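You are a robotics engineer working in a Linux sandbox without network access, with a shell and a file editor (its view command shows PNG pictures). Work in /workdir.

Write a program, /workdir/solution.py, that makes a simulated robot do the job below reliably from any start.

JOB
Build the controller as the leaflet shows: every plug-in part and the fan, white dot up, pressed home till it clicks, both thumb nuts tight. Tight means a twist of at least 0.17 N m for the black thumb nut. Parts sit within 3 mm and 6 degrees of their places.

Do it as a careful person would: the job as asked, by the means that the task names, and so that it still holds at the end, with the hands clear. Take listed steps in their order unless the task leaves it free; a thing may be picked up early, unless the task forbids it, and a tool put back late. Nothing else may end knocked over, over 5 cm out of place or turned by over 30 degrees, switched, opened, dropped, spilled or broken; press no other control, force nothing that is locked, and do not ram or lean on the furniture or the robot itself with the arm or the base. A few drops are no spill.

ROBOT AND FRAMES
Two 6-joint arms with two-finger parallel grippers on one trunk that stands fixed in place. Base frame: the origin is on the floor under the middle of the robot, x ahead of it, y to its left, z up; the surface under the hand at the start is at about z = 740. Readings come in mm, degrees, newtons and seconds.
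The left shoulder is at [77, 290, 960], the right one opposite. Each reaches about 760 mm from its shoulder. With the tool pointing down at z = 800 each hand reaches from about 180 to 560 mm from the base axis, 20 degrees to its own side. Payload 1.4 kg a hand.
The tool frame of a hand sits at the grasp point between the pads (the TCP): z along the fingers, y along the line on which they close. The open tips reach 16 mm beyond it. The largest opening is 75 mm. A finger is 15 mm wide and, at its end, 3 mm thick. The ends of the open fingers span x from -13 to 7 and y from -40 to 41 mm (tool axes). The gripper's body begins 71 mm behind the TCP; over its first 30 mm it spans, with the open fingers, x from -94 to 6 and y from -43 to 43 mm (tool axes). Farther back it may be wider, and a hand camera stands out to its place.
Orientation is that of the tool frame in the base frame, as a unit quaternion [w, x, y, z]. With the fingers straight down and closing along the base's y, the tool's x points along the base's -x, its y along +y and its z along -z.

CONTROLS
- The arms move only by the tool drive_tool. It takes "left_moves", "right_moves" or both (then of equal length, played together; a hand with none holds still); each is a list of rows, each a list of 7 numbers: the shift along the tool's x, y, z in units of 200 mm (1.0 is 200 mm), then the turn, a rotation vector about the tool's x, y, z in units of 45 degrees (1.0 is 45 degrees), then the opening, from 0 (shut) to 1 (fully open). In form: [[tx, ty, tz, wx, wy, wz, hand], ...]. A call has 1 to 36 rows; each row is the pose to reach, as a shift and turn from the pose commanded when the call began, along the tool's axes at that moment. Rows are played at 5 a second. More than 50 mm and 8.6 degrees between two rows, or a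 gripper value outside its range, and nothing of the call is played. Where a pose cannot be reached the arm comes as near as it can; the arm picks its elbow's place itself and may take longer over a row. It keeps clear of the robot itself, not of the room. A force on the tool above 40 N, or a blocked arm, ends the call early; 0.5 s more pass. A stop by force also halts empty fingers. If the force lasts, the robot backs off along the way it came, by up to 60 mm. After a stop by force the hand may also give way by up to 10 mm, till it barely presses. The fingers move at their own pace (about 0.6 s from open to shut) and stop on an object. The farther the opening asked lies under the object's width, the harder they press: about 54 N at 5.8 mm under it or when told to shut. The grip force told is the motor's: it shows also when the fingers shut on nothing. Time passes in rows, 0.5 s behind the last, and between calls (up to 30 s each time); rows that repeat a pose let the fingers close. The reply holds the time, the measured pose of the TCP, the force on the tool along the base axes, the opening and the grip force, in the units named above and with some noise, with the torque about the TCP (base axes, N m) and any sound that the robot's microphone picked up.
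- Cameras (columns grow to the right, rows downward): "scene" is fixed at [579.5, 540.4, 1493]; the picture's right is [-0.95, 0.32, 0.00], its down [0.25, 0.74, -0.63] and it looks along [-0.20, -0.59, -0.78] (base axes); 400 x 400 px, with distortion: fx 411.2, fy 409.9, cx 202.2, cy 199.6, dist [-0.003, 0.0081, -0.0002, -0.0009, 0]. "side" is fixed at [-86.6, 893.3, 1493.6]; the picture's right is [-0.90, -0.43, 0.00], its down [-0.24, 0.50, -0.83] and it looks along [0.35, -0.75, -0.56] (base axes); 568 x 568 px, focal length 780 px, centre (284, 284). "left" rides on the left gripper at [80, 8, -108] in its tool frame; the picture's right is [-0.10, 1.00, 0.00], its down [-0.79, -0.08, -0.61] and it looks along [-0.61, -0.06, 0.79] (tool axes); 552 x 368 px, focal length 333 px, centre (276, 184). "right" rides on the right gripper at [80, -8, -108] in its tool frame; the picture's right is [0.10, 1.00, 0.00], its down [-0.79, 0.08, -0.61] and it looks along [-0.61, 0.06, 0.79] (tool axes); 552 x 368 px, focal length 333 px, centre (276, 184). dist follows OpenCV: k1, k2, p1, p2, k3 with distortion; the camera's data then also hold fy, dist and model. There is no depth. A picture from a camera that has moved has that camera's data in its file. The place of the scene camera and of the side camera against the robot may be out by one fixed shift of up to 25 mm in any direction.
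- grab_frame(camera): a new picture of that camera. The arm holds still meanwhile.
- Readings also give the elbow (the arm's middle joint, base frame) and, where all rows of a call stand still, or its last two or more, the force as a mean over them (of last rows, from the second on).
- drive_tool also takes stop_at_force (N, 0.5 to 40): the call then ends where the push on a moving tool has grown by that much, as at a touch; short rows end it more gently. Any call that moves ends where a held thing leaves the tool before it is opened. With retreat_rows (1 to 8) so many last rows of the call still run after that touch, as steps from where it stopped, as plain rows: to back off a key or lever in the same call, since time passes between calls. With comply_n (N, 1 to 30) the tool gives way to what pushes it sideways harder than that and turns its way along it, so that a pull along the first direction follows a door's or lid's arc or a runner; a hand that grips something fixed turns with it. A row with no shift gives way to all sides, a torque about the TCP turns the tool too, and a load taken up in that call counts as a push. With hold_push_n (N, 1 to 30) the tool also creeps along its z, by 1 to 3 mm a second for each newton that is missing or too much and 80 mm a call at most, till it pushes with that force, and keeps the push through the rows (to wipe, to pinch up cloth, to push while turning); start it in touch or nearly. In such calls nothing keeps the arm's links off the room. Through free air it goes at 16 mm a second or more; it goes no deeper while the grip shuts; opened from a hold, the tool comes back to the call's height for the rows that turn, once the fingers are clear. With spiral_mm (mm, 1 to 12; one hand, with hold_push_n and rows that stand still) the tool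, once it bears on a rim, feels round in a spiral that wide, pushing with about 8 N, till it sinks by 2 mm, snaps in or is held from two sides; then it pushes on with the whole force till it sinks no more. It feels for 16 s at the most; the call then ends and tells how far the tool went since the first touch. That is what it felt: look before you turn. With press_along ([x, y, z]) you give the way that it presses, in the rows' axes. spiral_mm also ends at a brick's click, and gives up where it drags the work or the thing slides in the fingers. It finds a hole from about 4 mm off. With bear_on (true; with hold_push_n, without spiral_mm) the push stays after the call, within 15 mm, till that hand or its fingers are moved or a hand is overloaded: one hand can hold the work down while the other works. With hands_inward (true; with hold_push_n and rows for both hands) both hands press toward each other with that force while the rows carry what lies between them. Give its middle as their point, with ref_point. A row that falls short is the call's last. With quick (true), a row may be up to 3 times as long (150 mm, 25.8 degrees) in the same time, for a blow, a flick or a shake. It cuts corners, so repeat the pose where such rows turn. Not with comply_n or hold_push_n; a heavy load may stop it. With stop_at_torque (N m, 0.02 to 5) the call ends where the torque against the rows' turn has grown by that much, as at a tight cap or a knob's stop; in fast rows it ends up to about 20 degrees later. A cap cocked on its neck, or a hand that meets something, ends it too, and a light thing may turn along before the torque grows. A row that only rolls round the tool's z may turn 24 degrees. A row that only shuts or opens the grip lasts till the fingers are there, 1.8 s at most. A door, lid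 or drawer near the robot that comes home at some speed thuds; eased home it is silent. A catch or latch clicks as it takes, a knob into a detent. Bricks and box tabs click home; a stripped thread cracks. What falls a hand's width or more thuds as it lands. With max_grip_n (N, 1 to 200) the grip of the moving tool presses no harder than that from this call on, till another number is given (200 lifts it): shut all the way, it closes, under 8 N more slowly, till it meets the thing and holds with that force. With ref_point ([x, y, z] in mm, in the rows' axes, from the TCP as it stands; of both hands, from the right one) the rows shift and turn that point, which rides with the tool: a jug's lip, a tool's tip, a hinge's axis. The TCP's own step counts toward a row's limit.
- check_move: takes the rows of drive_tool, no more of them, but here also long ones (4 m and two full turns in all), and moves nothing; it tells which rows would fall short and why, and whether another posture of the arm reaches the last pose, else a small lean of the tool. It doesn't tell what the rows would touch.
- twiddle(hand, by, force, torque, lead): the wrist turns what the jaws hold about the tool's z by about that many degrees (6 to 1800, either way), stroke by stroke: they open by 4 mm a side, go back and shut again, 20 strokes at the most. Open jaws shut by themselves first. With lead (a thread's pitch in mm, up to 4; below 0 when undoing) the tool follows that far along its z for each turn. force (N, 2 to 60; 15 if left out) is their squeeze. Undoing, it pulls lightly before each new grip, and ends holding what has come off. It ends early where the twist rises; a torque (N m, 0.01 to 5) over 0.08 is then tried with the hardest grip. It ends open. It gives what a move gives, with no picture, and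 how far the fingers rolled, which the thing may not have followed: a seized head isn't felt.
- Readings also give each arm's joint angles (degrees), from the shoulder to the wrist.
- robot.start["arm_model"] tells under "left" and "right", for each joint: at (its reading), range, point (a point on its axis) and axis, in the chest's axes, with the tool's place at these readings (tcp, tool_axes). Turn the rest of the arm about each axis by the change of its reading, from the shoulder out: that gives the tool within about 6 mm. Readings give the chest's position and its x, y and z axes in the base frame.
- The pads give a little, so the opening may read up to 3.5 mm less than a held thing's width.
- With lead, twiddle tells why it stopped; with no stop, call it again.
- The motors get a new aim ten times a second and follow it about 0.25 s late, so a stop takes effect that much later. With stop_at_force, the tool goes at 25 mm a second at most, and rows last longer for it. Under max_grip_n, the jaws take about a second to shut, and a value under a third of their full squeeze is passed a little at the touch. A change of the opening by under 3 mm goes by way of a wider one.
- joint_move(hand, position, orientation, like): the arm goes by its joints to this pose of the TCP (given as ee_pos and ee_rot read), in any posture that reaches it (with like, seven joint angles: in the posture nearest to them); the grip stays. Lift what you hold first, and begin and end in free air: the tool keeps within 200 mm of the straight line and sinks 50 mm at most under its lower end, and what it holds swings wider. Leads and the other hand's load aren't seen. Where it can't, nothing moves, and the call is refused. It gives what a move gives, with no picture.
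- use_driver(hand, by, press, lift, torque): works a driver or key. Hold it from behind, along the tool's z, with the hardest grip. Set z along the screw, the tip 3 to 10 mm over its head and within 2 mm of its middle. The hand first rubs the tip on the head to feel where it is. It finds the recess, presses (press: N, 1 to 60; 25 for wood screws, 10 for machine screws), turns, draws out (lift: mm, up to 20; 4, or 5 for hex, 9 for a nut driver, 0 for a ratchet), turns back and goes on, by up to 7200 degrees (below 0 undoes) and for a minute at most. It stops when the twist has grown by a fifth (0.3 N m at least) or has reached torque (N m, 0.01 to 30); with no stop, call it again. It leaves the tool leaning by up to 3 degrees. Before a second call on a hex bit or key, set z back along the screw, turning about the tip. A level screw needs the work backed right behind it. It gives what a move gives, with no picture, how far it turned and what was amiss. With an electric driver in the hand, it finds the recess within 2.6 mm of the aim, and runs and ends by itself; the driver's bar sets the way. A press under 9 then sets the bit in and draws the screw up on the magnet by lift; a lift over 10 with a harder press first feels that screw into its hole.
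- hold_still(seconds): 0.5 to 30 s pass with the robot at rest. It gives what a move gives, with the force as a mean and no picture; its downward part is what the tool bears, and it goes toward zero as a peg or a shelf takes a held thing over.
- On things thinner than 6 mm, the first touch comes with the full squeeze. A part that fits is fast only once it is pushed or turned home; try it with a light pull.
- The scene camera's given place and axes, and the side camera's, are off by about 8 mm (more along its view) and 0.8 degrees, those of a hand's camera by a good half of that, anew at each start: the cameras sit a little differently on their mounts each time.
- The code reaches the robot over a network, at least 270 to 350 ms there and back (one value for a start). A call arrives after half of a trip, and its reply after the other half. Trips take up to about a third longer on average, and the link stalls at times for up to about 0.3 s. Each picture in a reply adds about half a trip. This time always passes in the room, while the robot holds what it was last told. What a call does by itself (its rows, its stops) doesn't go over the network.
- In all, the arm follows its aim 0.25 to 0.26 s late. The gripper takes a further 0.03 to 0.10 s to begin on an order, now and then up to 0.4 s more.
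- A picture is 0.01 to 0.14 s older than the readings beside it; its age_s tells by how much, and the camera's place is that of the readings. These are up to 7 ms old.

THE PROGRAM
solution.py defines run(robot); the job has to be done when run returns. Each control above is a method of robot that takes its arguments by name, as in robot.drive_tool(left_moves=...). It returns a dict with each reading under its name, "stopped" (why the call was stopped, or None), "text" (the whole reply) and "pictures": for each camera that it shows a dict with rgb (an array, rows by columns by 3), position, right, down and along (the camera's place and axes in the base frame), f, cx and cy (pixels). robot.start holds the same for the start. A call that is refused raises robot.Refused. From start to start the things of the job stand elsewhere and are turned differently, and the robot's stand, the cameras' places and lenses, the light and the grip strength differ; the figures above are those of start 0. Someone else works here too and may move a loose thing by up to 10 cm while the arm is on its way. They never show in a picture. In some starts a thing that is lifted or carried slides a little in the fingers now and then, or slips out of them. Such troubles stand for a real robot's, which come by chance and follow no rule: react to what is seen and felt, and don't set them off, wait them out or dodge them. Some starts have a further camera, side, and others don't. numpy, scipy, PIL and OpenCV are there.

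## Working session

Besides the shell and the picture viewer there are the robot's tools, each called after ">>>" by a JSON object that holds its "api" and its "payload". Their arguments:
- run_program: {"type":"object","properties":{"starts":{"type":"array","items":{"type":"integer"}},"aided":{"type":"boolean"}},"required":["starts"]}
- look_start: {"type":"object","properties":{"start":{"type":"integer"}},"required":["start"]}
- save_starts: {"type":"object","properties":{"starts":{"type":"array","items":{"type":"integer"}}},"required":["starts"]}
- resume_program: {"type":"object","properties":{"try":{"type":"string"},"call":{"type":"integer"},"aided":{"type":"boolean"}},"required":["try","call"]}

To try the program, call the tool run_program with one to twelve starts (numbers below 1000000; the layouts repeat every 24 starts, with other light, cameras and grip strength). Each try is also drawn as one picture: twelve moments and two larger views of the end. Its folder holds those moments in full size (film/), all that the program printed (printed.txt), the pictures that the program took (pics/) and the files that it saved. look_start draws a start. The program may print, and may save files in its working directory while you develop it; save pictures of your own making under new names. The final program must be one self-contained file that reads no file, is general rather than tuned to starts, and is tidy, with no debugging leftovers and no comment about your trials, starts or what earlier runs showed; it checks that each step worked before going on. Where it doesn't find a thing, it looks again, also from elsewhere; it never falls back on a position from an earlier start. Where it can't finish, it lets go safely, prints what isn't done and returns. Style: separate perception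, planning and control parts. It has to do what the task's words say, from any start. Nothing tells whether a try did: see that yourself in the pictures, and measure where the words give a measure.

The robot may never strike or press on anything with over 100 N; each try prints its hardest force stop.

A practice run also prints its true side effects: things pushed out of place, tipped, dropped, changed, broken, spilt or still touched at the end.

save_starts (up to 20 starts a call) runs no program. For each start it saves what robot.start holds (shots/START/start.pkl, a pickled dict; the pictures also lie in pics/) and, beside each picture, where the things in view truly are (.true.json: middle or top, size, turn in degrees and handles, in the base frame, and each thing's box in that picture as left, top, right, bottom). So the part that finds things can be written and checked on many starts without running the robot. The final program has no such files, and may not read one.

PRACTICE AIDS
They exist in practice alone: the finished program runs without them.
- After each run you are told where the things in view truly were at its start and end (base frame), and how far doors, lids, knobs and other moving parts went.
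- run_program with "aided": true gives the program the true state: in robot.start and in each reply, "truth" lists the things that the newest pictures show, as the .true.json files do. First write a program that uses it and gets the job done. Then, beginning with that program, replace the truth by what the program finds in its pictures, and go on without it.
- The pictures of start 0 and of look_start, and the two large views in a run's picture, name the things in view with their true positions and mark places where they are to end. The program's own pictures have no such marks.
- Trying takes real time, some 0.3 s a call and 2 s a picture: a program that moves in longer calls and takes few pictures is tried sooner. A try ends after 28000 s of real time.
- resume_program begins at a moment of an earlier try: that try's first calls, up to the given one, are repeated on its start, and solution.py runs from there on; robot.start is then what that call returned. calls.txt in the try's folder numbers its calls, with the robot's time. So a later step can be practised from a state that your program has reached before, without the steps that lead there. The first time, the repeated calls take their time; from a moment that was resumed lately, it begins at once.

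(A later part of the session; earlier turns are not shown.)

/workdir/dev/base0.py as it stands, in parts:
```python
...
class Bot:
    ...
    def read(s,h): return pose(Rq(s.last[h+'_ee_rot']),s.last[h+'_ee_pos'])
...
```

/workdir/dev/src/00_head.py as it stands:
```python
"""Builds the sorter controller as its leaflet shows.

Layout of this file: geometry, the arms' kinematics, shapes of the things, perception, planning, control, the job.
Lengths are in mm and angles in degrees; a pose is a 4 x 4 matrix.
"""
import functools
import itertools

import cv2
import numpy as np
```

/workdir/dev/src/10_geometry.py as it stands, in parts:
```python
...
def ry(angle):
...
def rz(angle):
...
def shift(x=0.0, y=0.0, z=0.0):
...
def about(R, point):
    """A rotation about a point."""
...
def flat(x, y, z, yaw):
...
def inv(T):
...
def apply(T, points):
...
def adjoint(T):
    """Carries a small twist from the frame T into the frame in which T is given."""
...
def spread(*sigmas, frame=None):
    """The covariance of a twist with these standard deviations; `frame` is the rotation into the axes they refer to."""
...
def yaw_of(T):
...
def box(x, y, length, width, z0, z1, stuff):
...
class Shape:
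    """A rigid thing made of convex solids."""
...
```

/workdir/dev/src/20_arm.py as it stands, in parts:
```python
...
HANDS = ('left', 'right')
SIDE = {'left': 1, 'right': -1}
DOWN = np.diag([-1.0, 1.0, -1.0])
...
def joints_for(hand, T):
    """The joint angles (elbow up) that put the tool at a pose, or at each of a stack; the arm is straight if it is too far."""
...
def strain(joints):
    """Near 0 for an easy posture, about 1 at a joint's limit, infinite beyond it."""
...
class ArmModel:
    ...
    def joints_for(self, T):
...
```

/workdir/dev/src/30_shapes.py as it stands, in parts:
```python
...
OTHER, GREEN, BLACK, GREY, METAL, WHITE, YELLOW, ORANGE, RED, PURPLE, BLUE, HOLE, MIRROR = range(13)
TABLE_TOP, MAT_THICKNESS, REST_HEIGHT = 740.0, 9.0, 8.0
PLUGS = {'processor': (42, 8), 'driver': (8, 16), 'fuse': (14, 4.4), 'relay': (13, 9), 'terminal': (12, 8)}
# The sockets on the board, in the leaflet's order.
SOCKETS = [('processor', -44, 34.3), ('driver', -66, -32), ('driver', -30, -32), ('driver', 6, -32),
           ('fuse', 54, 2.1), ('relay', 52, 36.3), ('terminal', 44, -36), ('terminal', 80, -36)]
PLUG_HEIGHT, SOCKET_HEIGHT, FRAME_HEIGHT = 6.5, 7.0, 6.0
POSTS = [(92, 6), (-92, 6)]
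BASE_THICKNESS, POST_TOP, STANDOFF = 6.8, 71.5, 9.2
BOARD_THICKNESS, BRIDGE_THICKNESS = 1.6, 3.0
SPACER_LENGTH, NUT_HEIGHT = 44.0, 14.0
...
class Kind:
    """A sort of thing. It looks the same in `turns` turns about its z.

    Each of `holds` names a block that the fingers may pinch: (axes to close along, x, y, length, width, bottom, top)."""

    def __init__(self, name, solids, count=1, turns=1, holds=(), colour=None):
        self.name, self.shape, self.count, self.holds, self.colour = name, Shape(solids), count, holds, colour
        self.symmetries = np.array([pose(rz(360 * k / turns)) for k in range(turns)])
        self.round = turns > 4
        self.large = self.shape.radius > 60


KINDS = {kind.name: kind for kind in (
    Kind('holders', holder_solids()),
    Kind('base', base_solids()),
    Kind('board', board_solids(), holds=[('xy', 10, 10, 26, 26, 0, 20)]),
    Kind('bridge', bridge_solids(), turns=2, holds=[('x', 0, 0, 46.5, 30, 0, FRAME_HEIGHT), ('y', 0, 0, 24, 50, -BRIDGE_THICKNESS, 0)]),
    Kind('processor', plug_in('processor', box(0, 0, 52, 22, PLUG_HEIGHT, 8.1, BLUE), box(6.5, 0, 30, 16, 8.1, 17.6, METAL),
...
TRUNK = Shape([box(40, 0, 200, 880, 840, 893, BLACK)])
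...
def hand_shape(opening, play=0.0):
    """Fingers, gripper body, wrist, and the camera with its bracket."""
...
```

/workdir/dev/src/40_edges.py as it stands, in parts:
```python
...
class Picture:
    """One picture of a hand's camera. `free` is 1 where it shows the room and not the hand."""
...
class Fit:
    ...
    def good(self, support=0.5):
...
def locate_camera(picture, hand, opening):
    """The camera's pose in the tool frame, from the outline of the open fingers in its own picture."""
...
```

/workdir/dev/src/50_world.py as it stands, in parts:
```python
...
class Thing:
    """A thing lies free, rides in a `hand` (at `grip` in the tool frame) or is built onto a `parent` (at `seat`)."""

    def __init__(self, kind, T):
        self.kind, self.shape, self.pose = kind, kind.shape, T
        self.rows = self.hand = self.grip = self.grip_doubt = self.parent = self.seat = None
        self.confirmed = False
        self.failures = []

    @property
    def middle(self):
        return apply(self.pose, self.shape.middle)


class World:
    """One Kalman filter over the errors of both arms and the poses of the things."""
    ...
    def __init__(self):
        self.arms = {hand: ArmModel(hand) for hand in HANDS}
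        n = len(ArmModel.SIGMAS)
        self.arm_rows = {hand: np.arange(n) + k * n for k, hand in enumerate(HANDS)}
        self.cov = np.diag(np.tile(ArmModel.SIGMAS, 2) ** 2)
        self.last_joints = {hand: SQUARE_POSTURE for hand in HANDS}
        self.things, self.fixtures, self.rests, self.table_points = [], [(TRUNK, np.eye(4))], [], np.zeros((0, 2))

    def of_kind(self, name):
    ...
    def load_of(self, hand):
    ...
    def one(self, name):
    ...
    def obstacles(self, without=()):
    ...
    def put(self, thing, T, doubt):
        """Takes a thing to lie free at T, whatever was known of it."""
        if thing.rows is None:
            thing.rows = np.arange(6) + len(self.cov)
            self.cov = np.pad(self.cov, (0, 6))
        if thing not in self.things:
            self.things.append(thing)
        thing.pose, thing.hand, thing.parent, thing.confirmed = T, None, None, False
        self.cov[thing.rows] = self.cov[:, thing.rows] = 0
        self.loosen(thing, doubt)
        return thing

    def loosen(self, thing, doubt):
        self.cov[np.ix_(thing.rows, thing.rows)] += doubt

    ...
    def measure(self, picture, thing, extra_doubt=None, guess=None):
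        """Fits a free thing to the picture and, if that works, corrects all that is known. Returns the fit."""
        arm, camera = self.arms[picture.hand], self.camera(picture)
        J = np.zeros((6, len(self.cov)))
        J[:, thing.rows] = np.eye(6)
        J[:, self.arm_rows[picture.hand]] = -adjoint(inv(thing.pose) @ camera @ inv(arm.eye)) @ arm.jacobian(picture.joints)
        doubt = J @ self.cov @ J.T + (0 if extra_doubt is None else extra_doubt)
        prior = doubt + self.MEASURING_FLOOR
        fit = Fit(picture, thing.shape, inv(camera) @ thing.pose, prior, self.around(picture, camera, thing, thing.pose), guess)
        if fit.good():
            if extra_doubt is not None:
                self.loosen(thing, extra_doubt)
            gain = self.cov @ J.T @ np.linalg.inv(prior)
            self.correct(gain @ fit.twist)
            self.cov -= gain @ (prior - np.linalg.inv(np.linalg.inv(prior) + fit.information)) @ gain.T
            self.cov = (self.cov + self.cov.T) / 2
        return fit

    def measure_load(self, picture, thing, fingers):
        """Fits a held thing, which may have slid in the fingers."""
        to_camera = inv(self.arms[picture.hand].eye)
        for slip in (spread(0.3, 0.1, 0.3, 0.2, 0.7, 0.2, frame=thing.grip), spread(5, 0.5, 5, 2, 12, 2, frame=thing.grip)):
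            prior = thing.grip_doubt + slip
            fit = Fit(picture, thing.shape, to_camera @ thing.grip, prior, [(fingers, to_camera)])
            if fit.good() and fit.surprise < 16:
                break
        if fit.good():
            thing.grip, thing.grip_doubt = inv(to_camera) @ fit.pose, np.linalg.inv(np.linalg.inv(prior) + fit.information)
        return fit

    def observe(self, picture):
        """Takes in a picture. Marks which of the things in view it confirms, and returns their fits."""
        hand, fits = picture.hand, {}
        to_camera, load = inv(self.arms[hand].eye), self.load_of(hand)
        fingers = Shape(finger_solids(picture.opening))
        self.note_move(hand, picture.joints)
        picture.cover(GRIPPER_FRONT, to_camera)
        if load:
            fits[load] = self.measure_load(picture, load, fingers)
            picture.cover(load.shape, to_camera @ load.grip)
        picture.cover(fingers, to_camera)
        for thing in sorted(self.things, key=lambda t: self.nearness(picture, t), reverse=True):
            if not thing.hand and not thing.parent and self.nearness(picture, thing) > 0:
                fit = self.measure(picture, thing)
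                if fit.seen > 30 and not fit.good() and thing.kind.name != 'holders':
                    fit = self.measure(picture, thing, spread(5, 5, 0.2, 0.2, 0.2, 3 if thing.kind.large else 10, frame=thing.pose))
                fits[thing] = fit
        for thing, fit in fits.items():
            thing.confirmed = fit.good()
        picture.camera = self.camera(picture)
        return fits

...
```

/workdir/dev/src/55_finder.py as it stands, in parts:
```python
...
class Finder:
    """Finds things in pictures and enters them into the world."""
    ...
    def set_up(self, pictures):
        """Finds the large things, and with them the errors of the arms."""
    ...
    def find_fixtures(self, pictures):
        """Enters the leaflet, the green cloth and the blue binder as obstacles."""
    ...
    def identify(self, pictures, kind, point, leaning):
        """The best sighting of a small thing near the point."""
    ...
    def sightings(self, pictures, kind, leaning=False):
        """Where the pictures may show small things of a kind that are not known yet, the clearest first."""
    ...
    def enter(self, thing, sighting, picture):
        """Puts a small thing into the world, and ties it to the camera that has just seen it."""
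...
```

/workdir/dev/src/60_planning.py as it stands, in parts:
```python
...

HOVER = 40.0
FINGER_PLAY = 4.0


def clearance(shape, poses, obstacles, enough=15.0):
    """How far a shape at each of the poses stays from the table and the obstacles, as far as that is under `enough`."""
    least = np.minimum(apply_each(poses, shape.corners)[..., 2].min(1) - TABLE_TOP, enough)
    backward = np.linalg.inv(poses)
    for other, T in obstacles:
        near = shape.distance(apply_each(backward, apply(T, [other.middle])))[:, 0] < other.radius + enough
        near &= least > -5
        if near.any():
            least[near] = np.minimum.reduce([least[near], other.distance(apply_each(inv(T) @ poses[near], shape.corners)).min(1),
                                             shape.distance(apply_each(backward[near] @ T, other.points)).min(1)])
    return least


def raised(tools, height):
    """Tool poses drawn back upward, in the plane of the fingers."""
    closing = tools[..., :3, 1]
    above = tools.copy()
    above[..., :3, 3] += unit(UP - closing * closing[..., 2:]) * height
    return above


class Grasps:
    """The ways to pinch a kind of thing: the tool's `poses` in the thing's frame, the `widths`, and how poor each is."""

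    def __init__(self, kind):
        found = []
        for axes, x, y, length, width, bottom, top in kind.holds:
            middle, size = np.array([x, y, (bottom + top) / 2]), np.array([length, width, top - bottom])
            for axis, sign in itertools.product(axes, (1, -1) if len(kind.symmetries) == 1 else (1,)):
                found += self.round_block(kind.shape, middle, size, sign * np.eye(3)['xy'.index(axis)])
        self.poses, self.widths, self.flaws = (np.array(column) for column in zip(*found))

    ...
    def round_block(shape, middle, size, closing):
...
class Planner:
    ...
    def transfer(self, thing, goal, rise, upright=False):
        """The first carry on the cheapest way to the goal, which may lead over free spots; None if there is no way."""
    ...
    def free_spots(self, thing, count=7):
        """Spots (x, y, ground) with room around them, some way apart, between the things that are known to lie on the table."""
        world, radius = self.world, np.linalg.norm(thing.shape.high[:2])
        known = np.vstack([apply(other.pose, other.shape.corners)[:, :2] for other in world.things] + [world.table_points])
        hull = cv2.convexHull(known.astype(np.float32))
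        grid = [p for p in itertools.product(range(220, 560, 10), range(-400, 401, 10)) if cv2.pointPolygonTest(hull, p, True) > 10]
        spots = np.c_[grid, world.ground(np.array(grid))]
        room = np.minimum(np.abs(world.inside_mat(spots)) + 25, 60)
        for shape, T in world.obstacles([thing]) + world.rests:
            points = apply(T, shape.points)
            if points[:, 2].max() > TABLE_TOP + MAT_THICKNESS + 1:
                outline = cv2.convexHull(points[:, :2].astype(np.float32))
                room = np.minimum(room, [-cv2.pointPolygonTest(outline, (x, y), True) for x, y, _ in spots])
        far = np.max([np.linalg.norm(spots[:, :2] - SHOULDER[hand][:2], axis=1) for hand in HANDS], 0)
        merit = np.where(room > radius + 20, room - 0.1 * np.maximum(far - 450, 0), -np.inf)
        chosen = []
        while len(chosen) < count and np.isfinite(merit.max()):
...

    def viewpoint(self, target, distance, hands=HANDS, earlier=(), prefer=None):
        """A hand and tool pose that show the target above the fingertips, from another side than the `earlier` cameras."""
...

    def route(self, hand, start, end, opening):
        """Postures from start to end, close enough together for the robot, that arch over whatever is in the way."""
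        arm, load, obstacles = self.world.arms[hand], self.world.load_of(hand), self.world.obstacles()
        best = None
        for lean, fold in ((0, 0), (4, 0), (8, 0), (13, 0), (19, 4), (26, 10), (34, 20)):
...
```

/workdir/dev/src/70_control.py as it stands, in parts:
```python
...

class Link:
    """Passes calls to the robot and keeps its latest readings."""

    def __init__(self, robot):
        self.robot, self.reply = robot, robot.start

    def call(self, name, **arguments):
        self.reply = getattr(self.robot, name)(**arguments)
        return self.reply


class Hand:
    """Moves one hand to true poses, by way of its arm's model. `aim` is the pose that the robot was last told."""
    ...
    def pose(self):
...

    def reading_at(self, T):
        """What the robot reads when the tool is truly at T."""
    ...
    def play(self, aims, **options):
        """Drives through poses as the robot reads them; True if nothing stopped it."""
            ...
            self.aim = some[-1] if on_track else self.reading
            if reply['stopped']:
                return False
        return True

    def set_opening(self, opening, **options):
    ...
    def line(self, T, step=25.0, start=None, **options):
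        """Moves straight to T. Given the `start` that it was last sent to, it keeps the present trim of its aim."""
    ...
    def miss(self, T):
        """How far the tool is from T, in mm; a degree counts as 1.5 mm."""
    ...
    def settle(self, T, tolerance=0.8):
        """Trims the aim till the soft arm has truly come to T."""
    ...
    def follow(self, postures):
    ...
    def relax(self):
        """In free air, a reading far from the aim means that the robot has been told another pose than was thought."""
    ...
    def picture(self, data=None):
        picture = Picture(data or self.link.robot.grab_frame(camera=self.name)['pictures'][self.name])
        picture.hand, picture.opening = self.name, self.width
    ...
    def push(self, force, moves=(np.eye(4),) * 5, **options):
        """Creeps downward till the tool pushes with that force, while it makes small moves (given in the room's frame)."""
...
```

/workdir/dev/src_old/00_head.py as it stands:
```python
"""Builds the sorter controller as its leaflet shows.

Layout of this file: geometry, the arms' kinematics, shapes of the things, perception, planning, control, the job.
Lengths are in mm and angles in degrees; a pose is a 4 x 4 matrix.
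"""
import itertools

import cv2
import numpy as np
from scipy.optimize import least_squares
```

```bash
cd /workdir/dev/src; cat > /tmp/ed.py <<'E'
def sub(f,a,b,n=1):
    f='/workdir/dev/src/'+f if not f.startswith('/') else f
    s=open(f).read();assert s.count(a)==n,(f,a,s.count(a));open(f,'w').write(s.replace(a,b))
E
cp /tmp/ed.py /workdir/dev/ed.py; cd /workdir/dev; python3 - <<'E'
from ed import sub
sub('50_world.py',"self.things, self.fixtures, self.rests, self.table_points = [], [(TRUNK, np.eye(4))], [], np.zeros((0, 2))","self.things, self.fixtures, self.rests, self.table_points = [], [(TRUNK, np.eye(4))], [], []")
sub('50_world.py','''        self.confirmed = False
        self.failures = []
''','''        self.confirmed = self.built_in = False
        self.misses, self.failures = 0, []
''')
sub('50_world.py','''        thing.pose, thing.hand, thing.parent, thing.confirmed = T, None, None, False
''','''        thing.pose, thing.hand, thing.parent, thing.confirmed, thing.misses = T, None, None, False, 0
''')
sub('50_world.py','''    def loosen(self''','''    def forget(self, thing):
        thing.hand = None
        if thing in self.things:
            self.things.remove(thing)

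    def loosen(self''')
sub('50_world.py','''            thing.confirmed = fit.good()
''','''            thing.confirmed = fit.good(thing.kind.least_support)
            thing.misses = 0 if thing.confirmed else thing.misses + (fit.seen > 100 and fit.support < 0.3)
''')
sub('50_world.py','''thing.pose), guess)
        if fit.good():''','''thing.pose), guess)
        if fit.good(thing.kind.least_support):''')
sub('50_world.py',"if fit.seen > 30 and not fit.good() and","if fit.seen > 30 and not fit.good(thing.kind.least_support) and")
sub('50_world.py','''            if fit.good() and fit.surprise < 16:
                break
        if fit.good():
            thing.grip, thing.grip_doubt = inv(to_camera) @ fit.pose, np.linalg.inv(np.linalg.inv(prior) + fit.information)
        return fit
''','''            fits.append((fit.support - 0.006 * fit.surprise - handicap, fit, prior))
            if fit.good(0.75) and fit.surprise < 12:
                break
        _, fit, prior = max(fits, key=lambda entry: entry[0])
        if fit.good(thing.kind.least_support):
            thing.grip, thing.grip_doubt = inv(to_camera) @ fit.pose, np.linalg.inv(np.linalg.inv(prior) + fit.information)
        return fit
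''')
sub('50_world.py','''        to_camera = inv(self.arms[picture.hand].eye)
        for slip in (spread(0.3, 0.1, 0.3, 0.2, 0.7, 0.2, frame=thing.grip), spread(5, 0.5, 5, 2, 12, 2, frame=thing.grip)):
            prior = thing.grip_doubt + slip
''','''        to_camera, fits, to_thing = inv(self.arms[picture.hand].eye), [], adjoint(inv(thing.grip) @ shift(z=10))
        for slip, handicap in ((spread(0.3, 0.1, 0.3, 0.2, 0.7, 0.2), 0), (spread(4, 0.5, 4, 2, 10, 2), 0.1)):
            prior = thing.grip_doubt + to_thing @ slip @ to_thing.T
''')
sub('30_shapes.py','''        self.large = self.shape.radius > 60
''','''        self.large = self.shape.radius > 60
        self.least_support = 0.33 if colour == WHITE else 0.5
''')
sub('30_shapes.py','''(axes to close along, x, y, length, width, bottom, top)."""''','''(axes to close along, x, y, length, width, bottom, top).
    Closing along the `weak_axis` gives a less steady hold."""''')
sub('30_shapes.py','''holds=(), colour=None):
        self.name, self.shape, self.count, self.holds, self.colour = name, Shape(solids), count, holds, colour
''','''holds=(), colour=None, weak_axis=None):
        self.name, self.shape, self.count, self.colour = name, Shape(solids), count, colour
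        self.holds, self.weak_axis = holds, weak_axis
''')
sub('30_shapes.py',"holds=[('xy', 10, 10, 26, 26, 0, 20)]),","holds=[('xy', 10, 10, 26, 26, 0, 20)], weak_axis='y'),")
sub('30_shapes.py',"""turns=2, holds=[('x', 0, 0, 46.5, 30, 0, FRAME_HEIGHT), ('y', 0, 0, 24, 50, -BRIDGE_THICKNESS, 0)]),""","""turns=2, weak_axis='x',
         holds=[('x', 0, 0, 46.5, 30, 0, FRAME_HEIGHT), ('y', 0, 0, 24, 50, -BRIDGE_THICKNESS, 0)]),""")
sub('60_planning.py','''                found += self.round_block(kind.shape, middle, size, sign * np.eye(3)['xy'.index(axis)])
''','''                found += [(T, width, flaw + 0.7 * (axis == kind.weak_axis))
                          for T, width, flaw in self.round_block(kind.shape, middle, size, sign * np.eye(3)['xy'.index(axis)])]
''')
sub('60_planning.py','''        known = np.vstack([apply(other.pose, other.shape.corners)[:, :2] for other in world.things] + [world.table_points])
''','''        known = np.vstack([apply(other.pose, other.shape.corners)[:, :2] for other in world.things if not other.hand] + world.table_points)
''')
sub('60_planning.py','''HOVER = 40.0
FINGER_PLAY = 4.0
''','''HOVER = 40.0
FINGER_PLAY = 4.0
# Hands on their way keep above this, for things that may have been put down unseen.
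LOW_AIR = Shape([box(500, 0, 700, 1200, TABLE_TOP, TABLE_TOP + 30, OTHER)])


class Step:
    """A thing is to sit at `seat` in its parent's frame. It meets the posts or its socket when it is `rim` above that."""

    def __init__(self, name, parent, seat):
        self.kind, self.parent, self.seat = KINDS[name], parent, shift(*seat)
        self.on_posts = parent == 'base'
        self.rim = POST_TOP - seat[2] - self.kind.shape.low[2] if self.on_posts else SOCKET_HEIGHT - seat[2]

    def goal(self, world):
        return world.one(self.parent).pose @ self.seat


BOARD_LEVEL = STANDOFF + BOARD_THICKNESS
BRIDGE_LEVEL = BOARD_LEVEL + SPACER_LENGTH + BRIDGE_THICKNESS
LEAFLET = [Step('board', 'base', (0, 0, BOARD_LEVEL)),
           *[Step(name, 'board', (x, y, 1)) for name, x, y in SOCKETS],
           *[Step('spacer', 'base', (x, y, BOARD_LEVEL)) for x, y in POSTS],
           Step('bridge', 'base', (0, POSTS[0][1], BRIDGE_LEVEL)),
           *[Step('nut', 'base', (x, y, BRIDGE_LEVEL)) for x, y in POSTS],
           Step('fan', 'bridge', (0, 0, 1))]
''')
sub('60_planning.py',"self.world.load_of(hand), self.world.obstacles()\n","self.world.load_of(hand), self.world.obstacles() + [(LOW_AIR, np.eye(4))]\n")
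sub('60_planning.py','''    def route(self''','''    def suits(self, hand, thing, T, width):
        """Whether the hand can bring the thing to T as it holds it now."""
        tools = (T @ inv(thing.grip))[None]
        room = clearance(hand_shape(round(width), FINGER_PLAY), tools, self.world.obstacles(), 8)
        return room[0] > -3.5 and np.isfinite(strain(self.world.arms[hand].joints_for(tools))[0])

    def roll_range(self, hand, thing, T):
        """The widest span of turns about its axis through which the hand can take the thing at T: (lowest, highest)."""
        yaws = np.arange(-360, 360, 5.0)
        tools = np.array([T @ pose(rz(yaw)) @ inv(thing.grip) for yaw in yaws])
        usable = np.isfinite(strain(self.world.arms[hand].joints_for(tools)))
        usable &= clearance(hand_shape(25, FINGER_PLAY), tools, self.world.fixtures, 20) > 15
        spans = [span for span in np.split(np.arange(len(yaws)), np.flatnonzero(np.diff(usable)) + 1) if usable[span[0]]]
        span = max(spans, key=len, default=[0])
        return yaws[span[0]] + 5, yaws[span[-1]] - 5

    def route(self''')
sub('70_control.py','''class Link:
    """Passes calls to the robot and keeps its latest readings."""

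    def __init__(self, robot):
        self.robot, self.reply = robot, robot.start

    def call(self, name, **arguments):
        self.reply = getattr(self.robot, name)(**arguments)
        return self.reply
''','''class Mishap(Exception):
    """Something went wrong that a new attempt may mend."""


class Link:
    """Passes calls to the robot, keeps its latest readings and counts the clicks that it has heard."""

    def __init__(self, robot):
        self.robot, self.reply, self.clicks = robot, robot.start, 0

    def call(self, name, **arguments):
        try:
            self.reply = getattr(self.robot, name)(**arguments)
        except self.robot.Refused as refusal:
            raise Mishap(f'the robot refused a call: {refusal}') from refusal
        self.clicks += bool(re.search(r'heard:.*(snap|click)', self.reply['text']))
        return self.reply
''')
sub('00_head.py','import itertools\n','import itertools\nimport re\n')
sub('70_control.py','''            if reply['stopped']:
                return False
''','''            if self.world.load_of(self.name) and self.opening == 0 and self.width < 1.5:
                raise Mishap('a thing has slipped out of the fingers')
            if reply['stopped']:
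                return False
''')
sub('70_control.py','''    def reading_at(self''','''    @property
    def torque(self):
        """How hard the load resists being turned clockwise, as seen from above."""
        return float(self.link.reply[self.name + '_ft_torque'][2])

    def reading_at(self''')
E
cat > src/75_arms.py <<'E'


class Arms:
    """Moves the hands through free air, one at a time, and takes their pictures."""

    def __init__(self, robot):
        self.link, self.world = Link(robot), World()
        self.planner = Planner(self.world)
        self.hands = {name: Hand(self.link, self.world, name) for name in HANDS}
        self.busy = HANDS[0]

    def calibrate(self, hand):
        """Finds how the camera sits on the hand."""
        eye, support = locate_camera(Picture(self.link.robot.start['pictures'][hand.name]), hand.name, hand.width)
        if support < 0.5:
            self.park(hand)
            eye, support = max((eye, support), locate_camera(hand.picture(), hand.name, hand.width), key=lambda found: found[1])
        hand.arm.eye = eye

    def go(self, hand, T, opening=None):
        end = hand.arm.joints_for(T)
        if not end.any():
            raise Mishap('a pose is out of reach')
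        hand.opening = hand.opening if opening is None else opening
        hand.relax()
        if not hand.follow(self.planner.route(hand.name, joints_for(hand.name, hand.aim), end, max(hand.opening, hand.width))):
            raise Mishap('a hand was stopped on its way')
        hand.relax()

    def park(self, hand):
        side = SIDE[hand.name]
        T = pose(rz(50 * side) @ DOWN, (230, 480 * side, 960))
        if hand.miss(T) > 60:
            self.go(hand, T)

    def use(self, name):
        """That hand, once the other one is out of its way."""
        self.park(self.hands[HANDS[1 - HANDS.index(name)]])
        self.busy = name
        return self.hands[name]

    def look(self, hand):
        picture = hand.picture()
        self.world.observe(picture)
        return picture


class Scout:
    """Takes the cameras to where things are to be seen."""

    # Poses of the left hand that show its half of the table: x, y, z, pitch, yaw.
    TOURS = (((220, 230, 970, 5, 5), (300, 200, 990, 0, 45), (470, 320, 960, -27, 0), (460, 240, 950, -10, 30), (450, 160, 950, -7, 20),
              (270, 80, 950, 15, 20)),
             ((250, 400, 930, 5, 40), (400, 400, 930, -10, 40), (520, 330, 930, -25, -20), (510, 140, 930, -20, -30),
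              (380, 250, 920, 0, -40), (370, 60, 920, 0, -50), (260, 170, 930, 15, -30)))

    def __init__(self, arms):
        self.arms, self.world, self.finder = arms, arms.world, Finder(arms.world)

    def tour(self, stops):
        pictures = []
        for name in sorted(HANDS, key=lambda name: name != self.arms.busy):
            hand, side = self.arms.use(name), SIDE[name]
            for x, y, z, pitch, yaw in stops:
                self.arms.go(hand, pose(rz(yaw * side) @ ry(pitch) @ DOWN, (x, y * side, z)), 0)
                pictures.append(self.arms.look(hand))
        return pictures

    def views(self, point, distance, count, earlier=()):
        """The earlier pictures of a place, and more of it from other sides."""
        pictures = list(earlier)
        for _ in range(count):
            name, tool = self.arms.planner.viewpoint(point, distance, [picture.camera for picture in pictures], self.arms.busy)
            if name:
                hand = self.arms.use(name)
                self.arms.go(hand, tool, 0)
                pictures.append(self.arms.look(hand))
        return pictures

    def survey(self):
        """Looks over the whole table and enters all that is on it."""
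        world, finder, pictures = self.world, self.finder, []
        for stops in self.TOURS:
            pictures += self.tour(stops)
            if finder.set_up(pictures):
                break
        else:
            raise Mishap('the base, the board, the bridge or the holders were not found')
        finder.find_fixtures(pictures)
        unclear = []
        for name in ('fan', 'nut', 'processor', 'driver', 'fuse', 'relay', 'terminal', 'spacer'):
            for sighting in finder.sightings(pictures, KINDS[name]):
                if sighting.clear and world.lacks(KINDS[name]):
                    finder.enter(Thing(KINDS[name], None), sighting)
                else:
                    unclear.append((KINDS[name], sighting.middle))
        for kind, point in unclear:
            if world.lacks(kind):
                self.examine(Thing(kind, None), point)
        world.table_points = [apply(thing.pose, thing.shape.corners)[:, :2] for thing in world.things]

    def examine(self, thing, point):
        """Looks closely at a place; True if the thing is there. Then the world holds its pose."""
        if thing.kind.large:
            return any(self.views(point, 250, 1, earlier) and thing.confirmed for earlier in ([], ))
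        self.world.forget(thing)
        pictures = []
        for count in (2, 1):
            pictures = self.views(point, 190, count, pictures)
            best = self.finder.identify(pictures, thing.kind, point, True)
            if not best.clear and pictures:
                best = max([best, *self.finder.sightings(pictures, thing.kind)], key=lambda sighting: sighting.merit)
            if best.clear and np.linalg.norm(best.middle - point) < 25:
                self.finder.enter(thing, best, pictures[-1])
                return True
            if best.merit < 0.4:
                break
            point, pictures = best.middle, pictures if np.linalg.norm(best.middle - point) < 25 else pictures[-1:]
        return False

    def search(self, thing):
        """Looks for a thing that is not where it was thought to be: round that place first, then everywhere."""
        for stops in [None] * (thing.pose is not None) + list(self.TOURS):
            if not thing.kind.large:
                self.world.forget(thing)
            pictures = self.tour(stops) if stops else self.views(np.r_[thing.middle[:2], TABLE_TOP + 20], 300, 3)
            if thing.kind.large:
                if self.finder.relocate(pictures, thing) and self.examine(thing, thing.middle):
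                    return True
            elif any(self.examine(thing, sighting.middle) for sighting in self.finder.sightings(pictures, thing.kind)[:3]
                     if sighting.merit > (0.3 if stops else 0.7)):
                return True
        return False

    def update(self, thing):
        return self.examine(thing, thing.middle) or self.search(thing)

    def fetch(self, kind):
        """A loose thing of that kind that has just been seen."""
        world = self.world
        for thing in [thing for thing in world.things if thing.misses > 1 and thing.kind.colour and thing.kind is not kind]:
            self.update(thing)
        loose = [thing for thing in world.of_kind(kind.name) if not thing.built_in]
        thing = min(loose, key=lambda thing: len(thing.failures), default=Thing(kind, None))
        if not (self.update(thing) if loose else self.search(thing)):
            raise Mishap(f'no {kind.name} was found')
        return thing


class Fitter:
    """Takes things up and puts them in place."""

    TIGHT = 0.3
    THREAD_PITCH, THREAD_START = 1.0, 7.0

    def __init__(self, arms):
        self.arms, self.world, self.planner, self.link = arms, arms.world, arms.planner, arms.link
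        self.hand = self.thing = self.origin = self.width = None

    def pick(self, transfer):
        hand, thing = self.arms.use(transfer.hand), transfer.thing
        self.hand, self.thing, self.width = hand, thing, transfer.width

        def tool():
            return thing.pose @ transfer.take @ transfer.grasp

        thing.failures.append((hand.name, tool()))
        self.arms.go(hand, raised(tool(), HOVER), self.width + 2 * FINGER_PLAY)
        self.arms.look(hand)
        if thing.misses:
            raise Mishap(f'the {thing.kind.name} is no longer there')
        hand.line(raised(tool(), 14))
        hand.settle(raised(tool(), 14), 1)
        if hand.miss(raised(tool(), 14)) > 6 or not hand.line(tool(), 8, raised(tool(), 14)) or hand.settle(tool()) > 5:
            raise Mishap(f'the hand did not get round the {thing.kind.name}')
        hand.set_opening(0)
        if not -4.5 < hand.width - self.width < 2:
            hand.set_opening(max(self.width, hand.width) + 2 * FINGER_PLAY)
            raise Mishap(f'the fingers missed the {thing.kind.name}')
        thing.failures.pop()
        self.origin = thing.pose @ transfer.take
        self.world.take(thing, hand.name, inv(hand.pose) @ self.origin, inv(transfer.grasp))
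        self.lift()

    def lift(self):
        """Raises the hand; over the base, so far that its load is clear of the posts."""
        hand, base, rise = self.hand, self.world.one('base'), HOVER
        if self.thing.hand:
            corners = apply(inv(base.pose) @ hand.pose @ self.thing.grip, self.thing.shape.corners)
            if any((corners[:, :2].min(0) < post).all() and (corners[:, :2].max(0) > post).all() for post in POSTS):
                rise = max(POST_TOP + 12 - corners[:, 2].min(), 5)
        hand.line(raised(hand.pose, rise))

    def let_go(self, T):
        """Opens the hand without a jerk, and leaves the thing at T."""
        hand = self.hand
        hand.play([shift(z=0.3) @ hand.reading])
        self.world.put(self.thing, T, spread(1, 1, 1.5, 1, 1, 0.01 if self.thing.kind.round else 2))
        hand.set_opening(self.width + 2 * FINGER_PLAY + 4 * self.thing.kind.round)
        self.lift()

    def tool_at(self, T, height):
        return shift(z=height) @ T @ inv(self.thing.grip)

    def height_over(self, T):
        return (self.hand.pose @ self.thing.grip)[2, 3] - T[2, 3]

    def set_down(self, T):
        hand = self.hand
        self.arms.go(hand, self.tool_at(T, 25))
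        self.arms.look(hand)
        hand.line(self.tool_at(T, 4), 10)
        hand.push(4, [np.eye(4)] * 7)
        self.let_go(hand.pose @ self.thing.grip)

    def align(self, place, height):
        """Brings the load over its place, which is looked at anew."""
        hand = self.hand
        for _ in range(3):
            hand.line(self.tool_at(place(), height))
            hand.settle(self.tool_at(place(), height), 1.5)
            self.arms.look(hand)
            if not self.planner.suits(hand.name, self.thing, place(), self.width):
                raise Mishap(f'the {self.thing.kind.name} sits badly in the fingers')
            if hand.miss(self.tool_at(place(), height)) < 2:
                break
        if not any(thing.confirmed or not thing.misses for thing in self.world.assembly()):
            raise Mishap('the controller is no longer there')
        if hand.settle(self.tool_at(place(), height), 0.6) > 5:
            raise Mishap(f'the hand did not get to the place of the {self.thing.kind.name}')

    def plug_in(self, step, place):
        """Presses the load into its socket till it clicks."""
        hand, clicks = self.hand, self.link.clicks
        for _ in range(3):
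            self.align(place, step.rim + 5)
            hand.line(self.tool_at(place(), step.rim + 2))
            hand.push(25, spiral_mm=3)
            if self.link.clicks == clicks and self.height_over(place()) < step.rim - 2:
                hand.push(30, [np.eye(4)] * 10)
            if self.link.clicks > clicks:
                return
            hand.line(shift(z=step.rim + 5 - self.height_over(place())) @ hand.pose)
        raise Mishap(f'the {self.thing.kind.name} did not click home')

    def wiggle(self, size, turning):
        """Presses the load down lightly while moving it to and fro, so that it finds and follows a post."""
        middle, times = (self.hand.pose @ self.thing.grip)[:3, 3], np.arange(15)
        swell = size * np.clip(np.minimum(times - 2, 14 - times) / 2, 0, 1)
        moves = [shift(s * np.sin(1.1 * t), s * np.cos(1.1 * t)) @ about(rz(turning * s * np.sin(0.65 * t)), middle) for t, s in zip(times, swell)]
        self.hand.push(4, moves)

    def slip_on(self, step, place, bottom=0.0):
        """Lowers the load over the posts, down to `bottom`. Where it lands on their tips, it tries again a little aside."""
        hand, turning = self.hand, 0.6 * self.thing.kind.large
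        for trial in range(14):
            radius, angle = 0.7 * np.sqrt(trial), 2.4 * trial
            aside = flat(radius * np.cos(angle), radius * np.sin(angle), 0, turning * radius * np.sin(1.7 * trial))
            self.align(lambda: place() @ aside, step.rim + 4)
            height, stuck = step.rim, 0
            while stuck < (1 if height > step.rim - 3 else 4):
                self.wiggle(1.6 + 0.5 * stuck, turning)
                height, before = self.height_over(place()), height
                stuck = stuck + 1 if height > before - 1 else 0
                if height < bottom + 3:
                    return
            hand.line(shift(z=step.rim + 5 - height) @ hand.pose, 8)
        raise Mishap(f'the {self.thing.kind.name} did not go onto the posts')

    def screw_down(self, place, low, high):
        """Turns a nut that sits on its thread, stroke by stroke from `high` to `low`, till it is tight."""
        hand, grip = self.hand, self.thing.grip
        centre, angle, friction = hand.pose @ grip, high, []
        centre = pose(place()[:3, :3], centre[:3, 3])

        def tool(yaw, sink=0.0):
            return shift(z=-sink) @ centre @ pose(rz(yaw)) @ inv(grip)

        def turn_to(end, press=0.0, **options):
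            yaws = np.linspace(angle, end, int((angle - end) / 8) + 2)[1:]
            return hand.play([hand.reading_at(tool(yaw, press + (angle - yaw) / 360 * self.THREAD_PITCH)) for yaw in yaws], **options)

        def regrip():
            hand.opening = self.width + 2 * FINGER_PLAY + 2
            yaws = [angle, *np.linspace(angle, high, int((high - angle) / 20) + 2)]
            hand.play([hand.reading_at(tool(yaw)) for yaw in yaws])
            hand.settle(tool(high), 1)
            hand.set_opening(0)

        for stroke in range(int(1.8 * 360 * self.THREAD_START / self.THREAD_PITCH / (high - low))):
            if not turn_to(low, 1.5 * (stroke == 0), stop_at_torque=0.15):
                break
            friction.append(hand.torque)
            centre, angle = shift(z=(low - angle) / 360 * self.THREAD_PITCH) @ centre, low
            regrip()
            angle = high
        else:
            raise Mishap('a nut did not get tight')
        angle = low - 30 + (yaw_of(inv(centre) @ hand.pose @ grip) - low + 30) % 360
        needed = self.TIGHT + max(np.median(friction or [0.1]), 0)
        for _ in range(60):
            if angle < low + 5:
                regrip()
                angle = high
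            turn_to(angle - 5)
            angle -= 5
            hand.play([hand.aim] * 3)
            if hand.torque > needed:
                return
        raise Mishap('a nut did not get tight')

    def mount(self, step, turn):
        """Takes the load to its place and makes it fast there."""
        hand, thing = self.hand, self.thing

        def place():
            return step.goal(self.world) @ turn

        if thing.kind.name == 'nut':
            low, high = self.planner.roll_range(hand.name, thing, shift(z=4) @ step.goal(self.world))
            turn = pose(rz(high))
        thing.failures.append((hand.name, self.tool_at(place(), 0)))
        self.arms.go(hand, self.tool_at(place(), step.rim + 18))
        if not step.on_posts:
            self.plug_in(step, place)
        elif thing.kind.name == 'nut':
            self.slip_on(step, place, self.THREAD_START)
            self.screw_down(lambda: step.goal(self.world), low, high)
        else:
            self.slip_on(step, place)
            hand.push(5)
        self.let_go(place())
        self.arms.look(hand)
        return place()

    def recover(self):
        """Ends a failed attempt with the hand empty and in free air. Returns the thing if it has been lost."""
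        hand, thing = self.hand, self.thing
        if hand is None:
            return None
        if thing.hand and hand.width < 1.5:
            thing.pose = hand.pose @ thing.grip
            self.world.put(thing, thing.pose, np.eye(6))
        if hand.pose[2, 3] < TABLE_TOP + 130:
            self.lift()
        if thing.hand:
            self.set_down(self.origin)
E
cat > src/80_job.py <<'E'


# ======================================================================================================================
# The job
# ======================================================================================================================

class Job:
    ATTEMPTS = 12

    def __init__(self, robot):
        self.arms = Arms(robot)
        self.world, self.scout, self.fitter = self.arms.world, Scout(self.arms), Fitter(self.arms)
        self.open_steps = list(LEAFLET)

    def prepare(self):
        for hand in self.arms.hands.values():
            self.arms.calibrate(hand)
        self.scout.survey()

    def build(self):
        while self.open_steps:
            self.install(self.open_steps[0])
            self.open_steps.pop(0)
E
```

```text
(no output)
```

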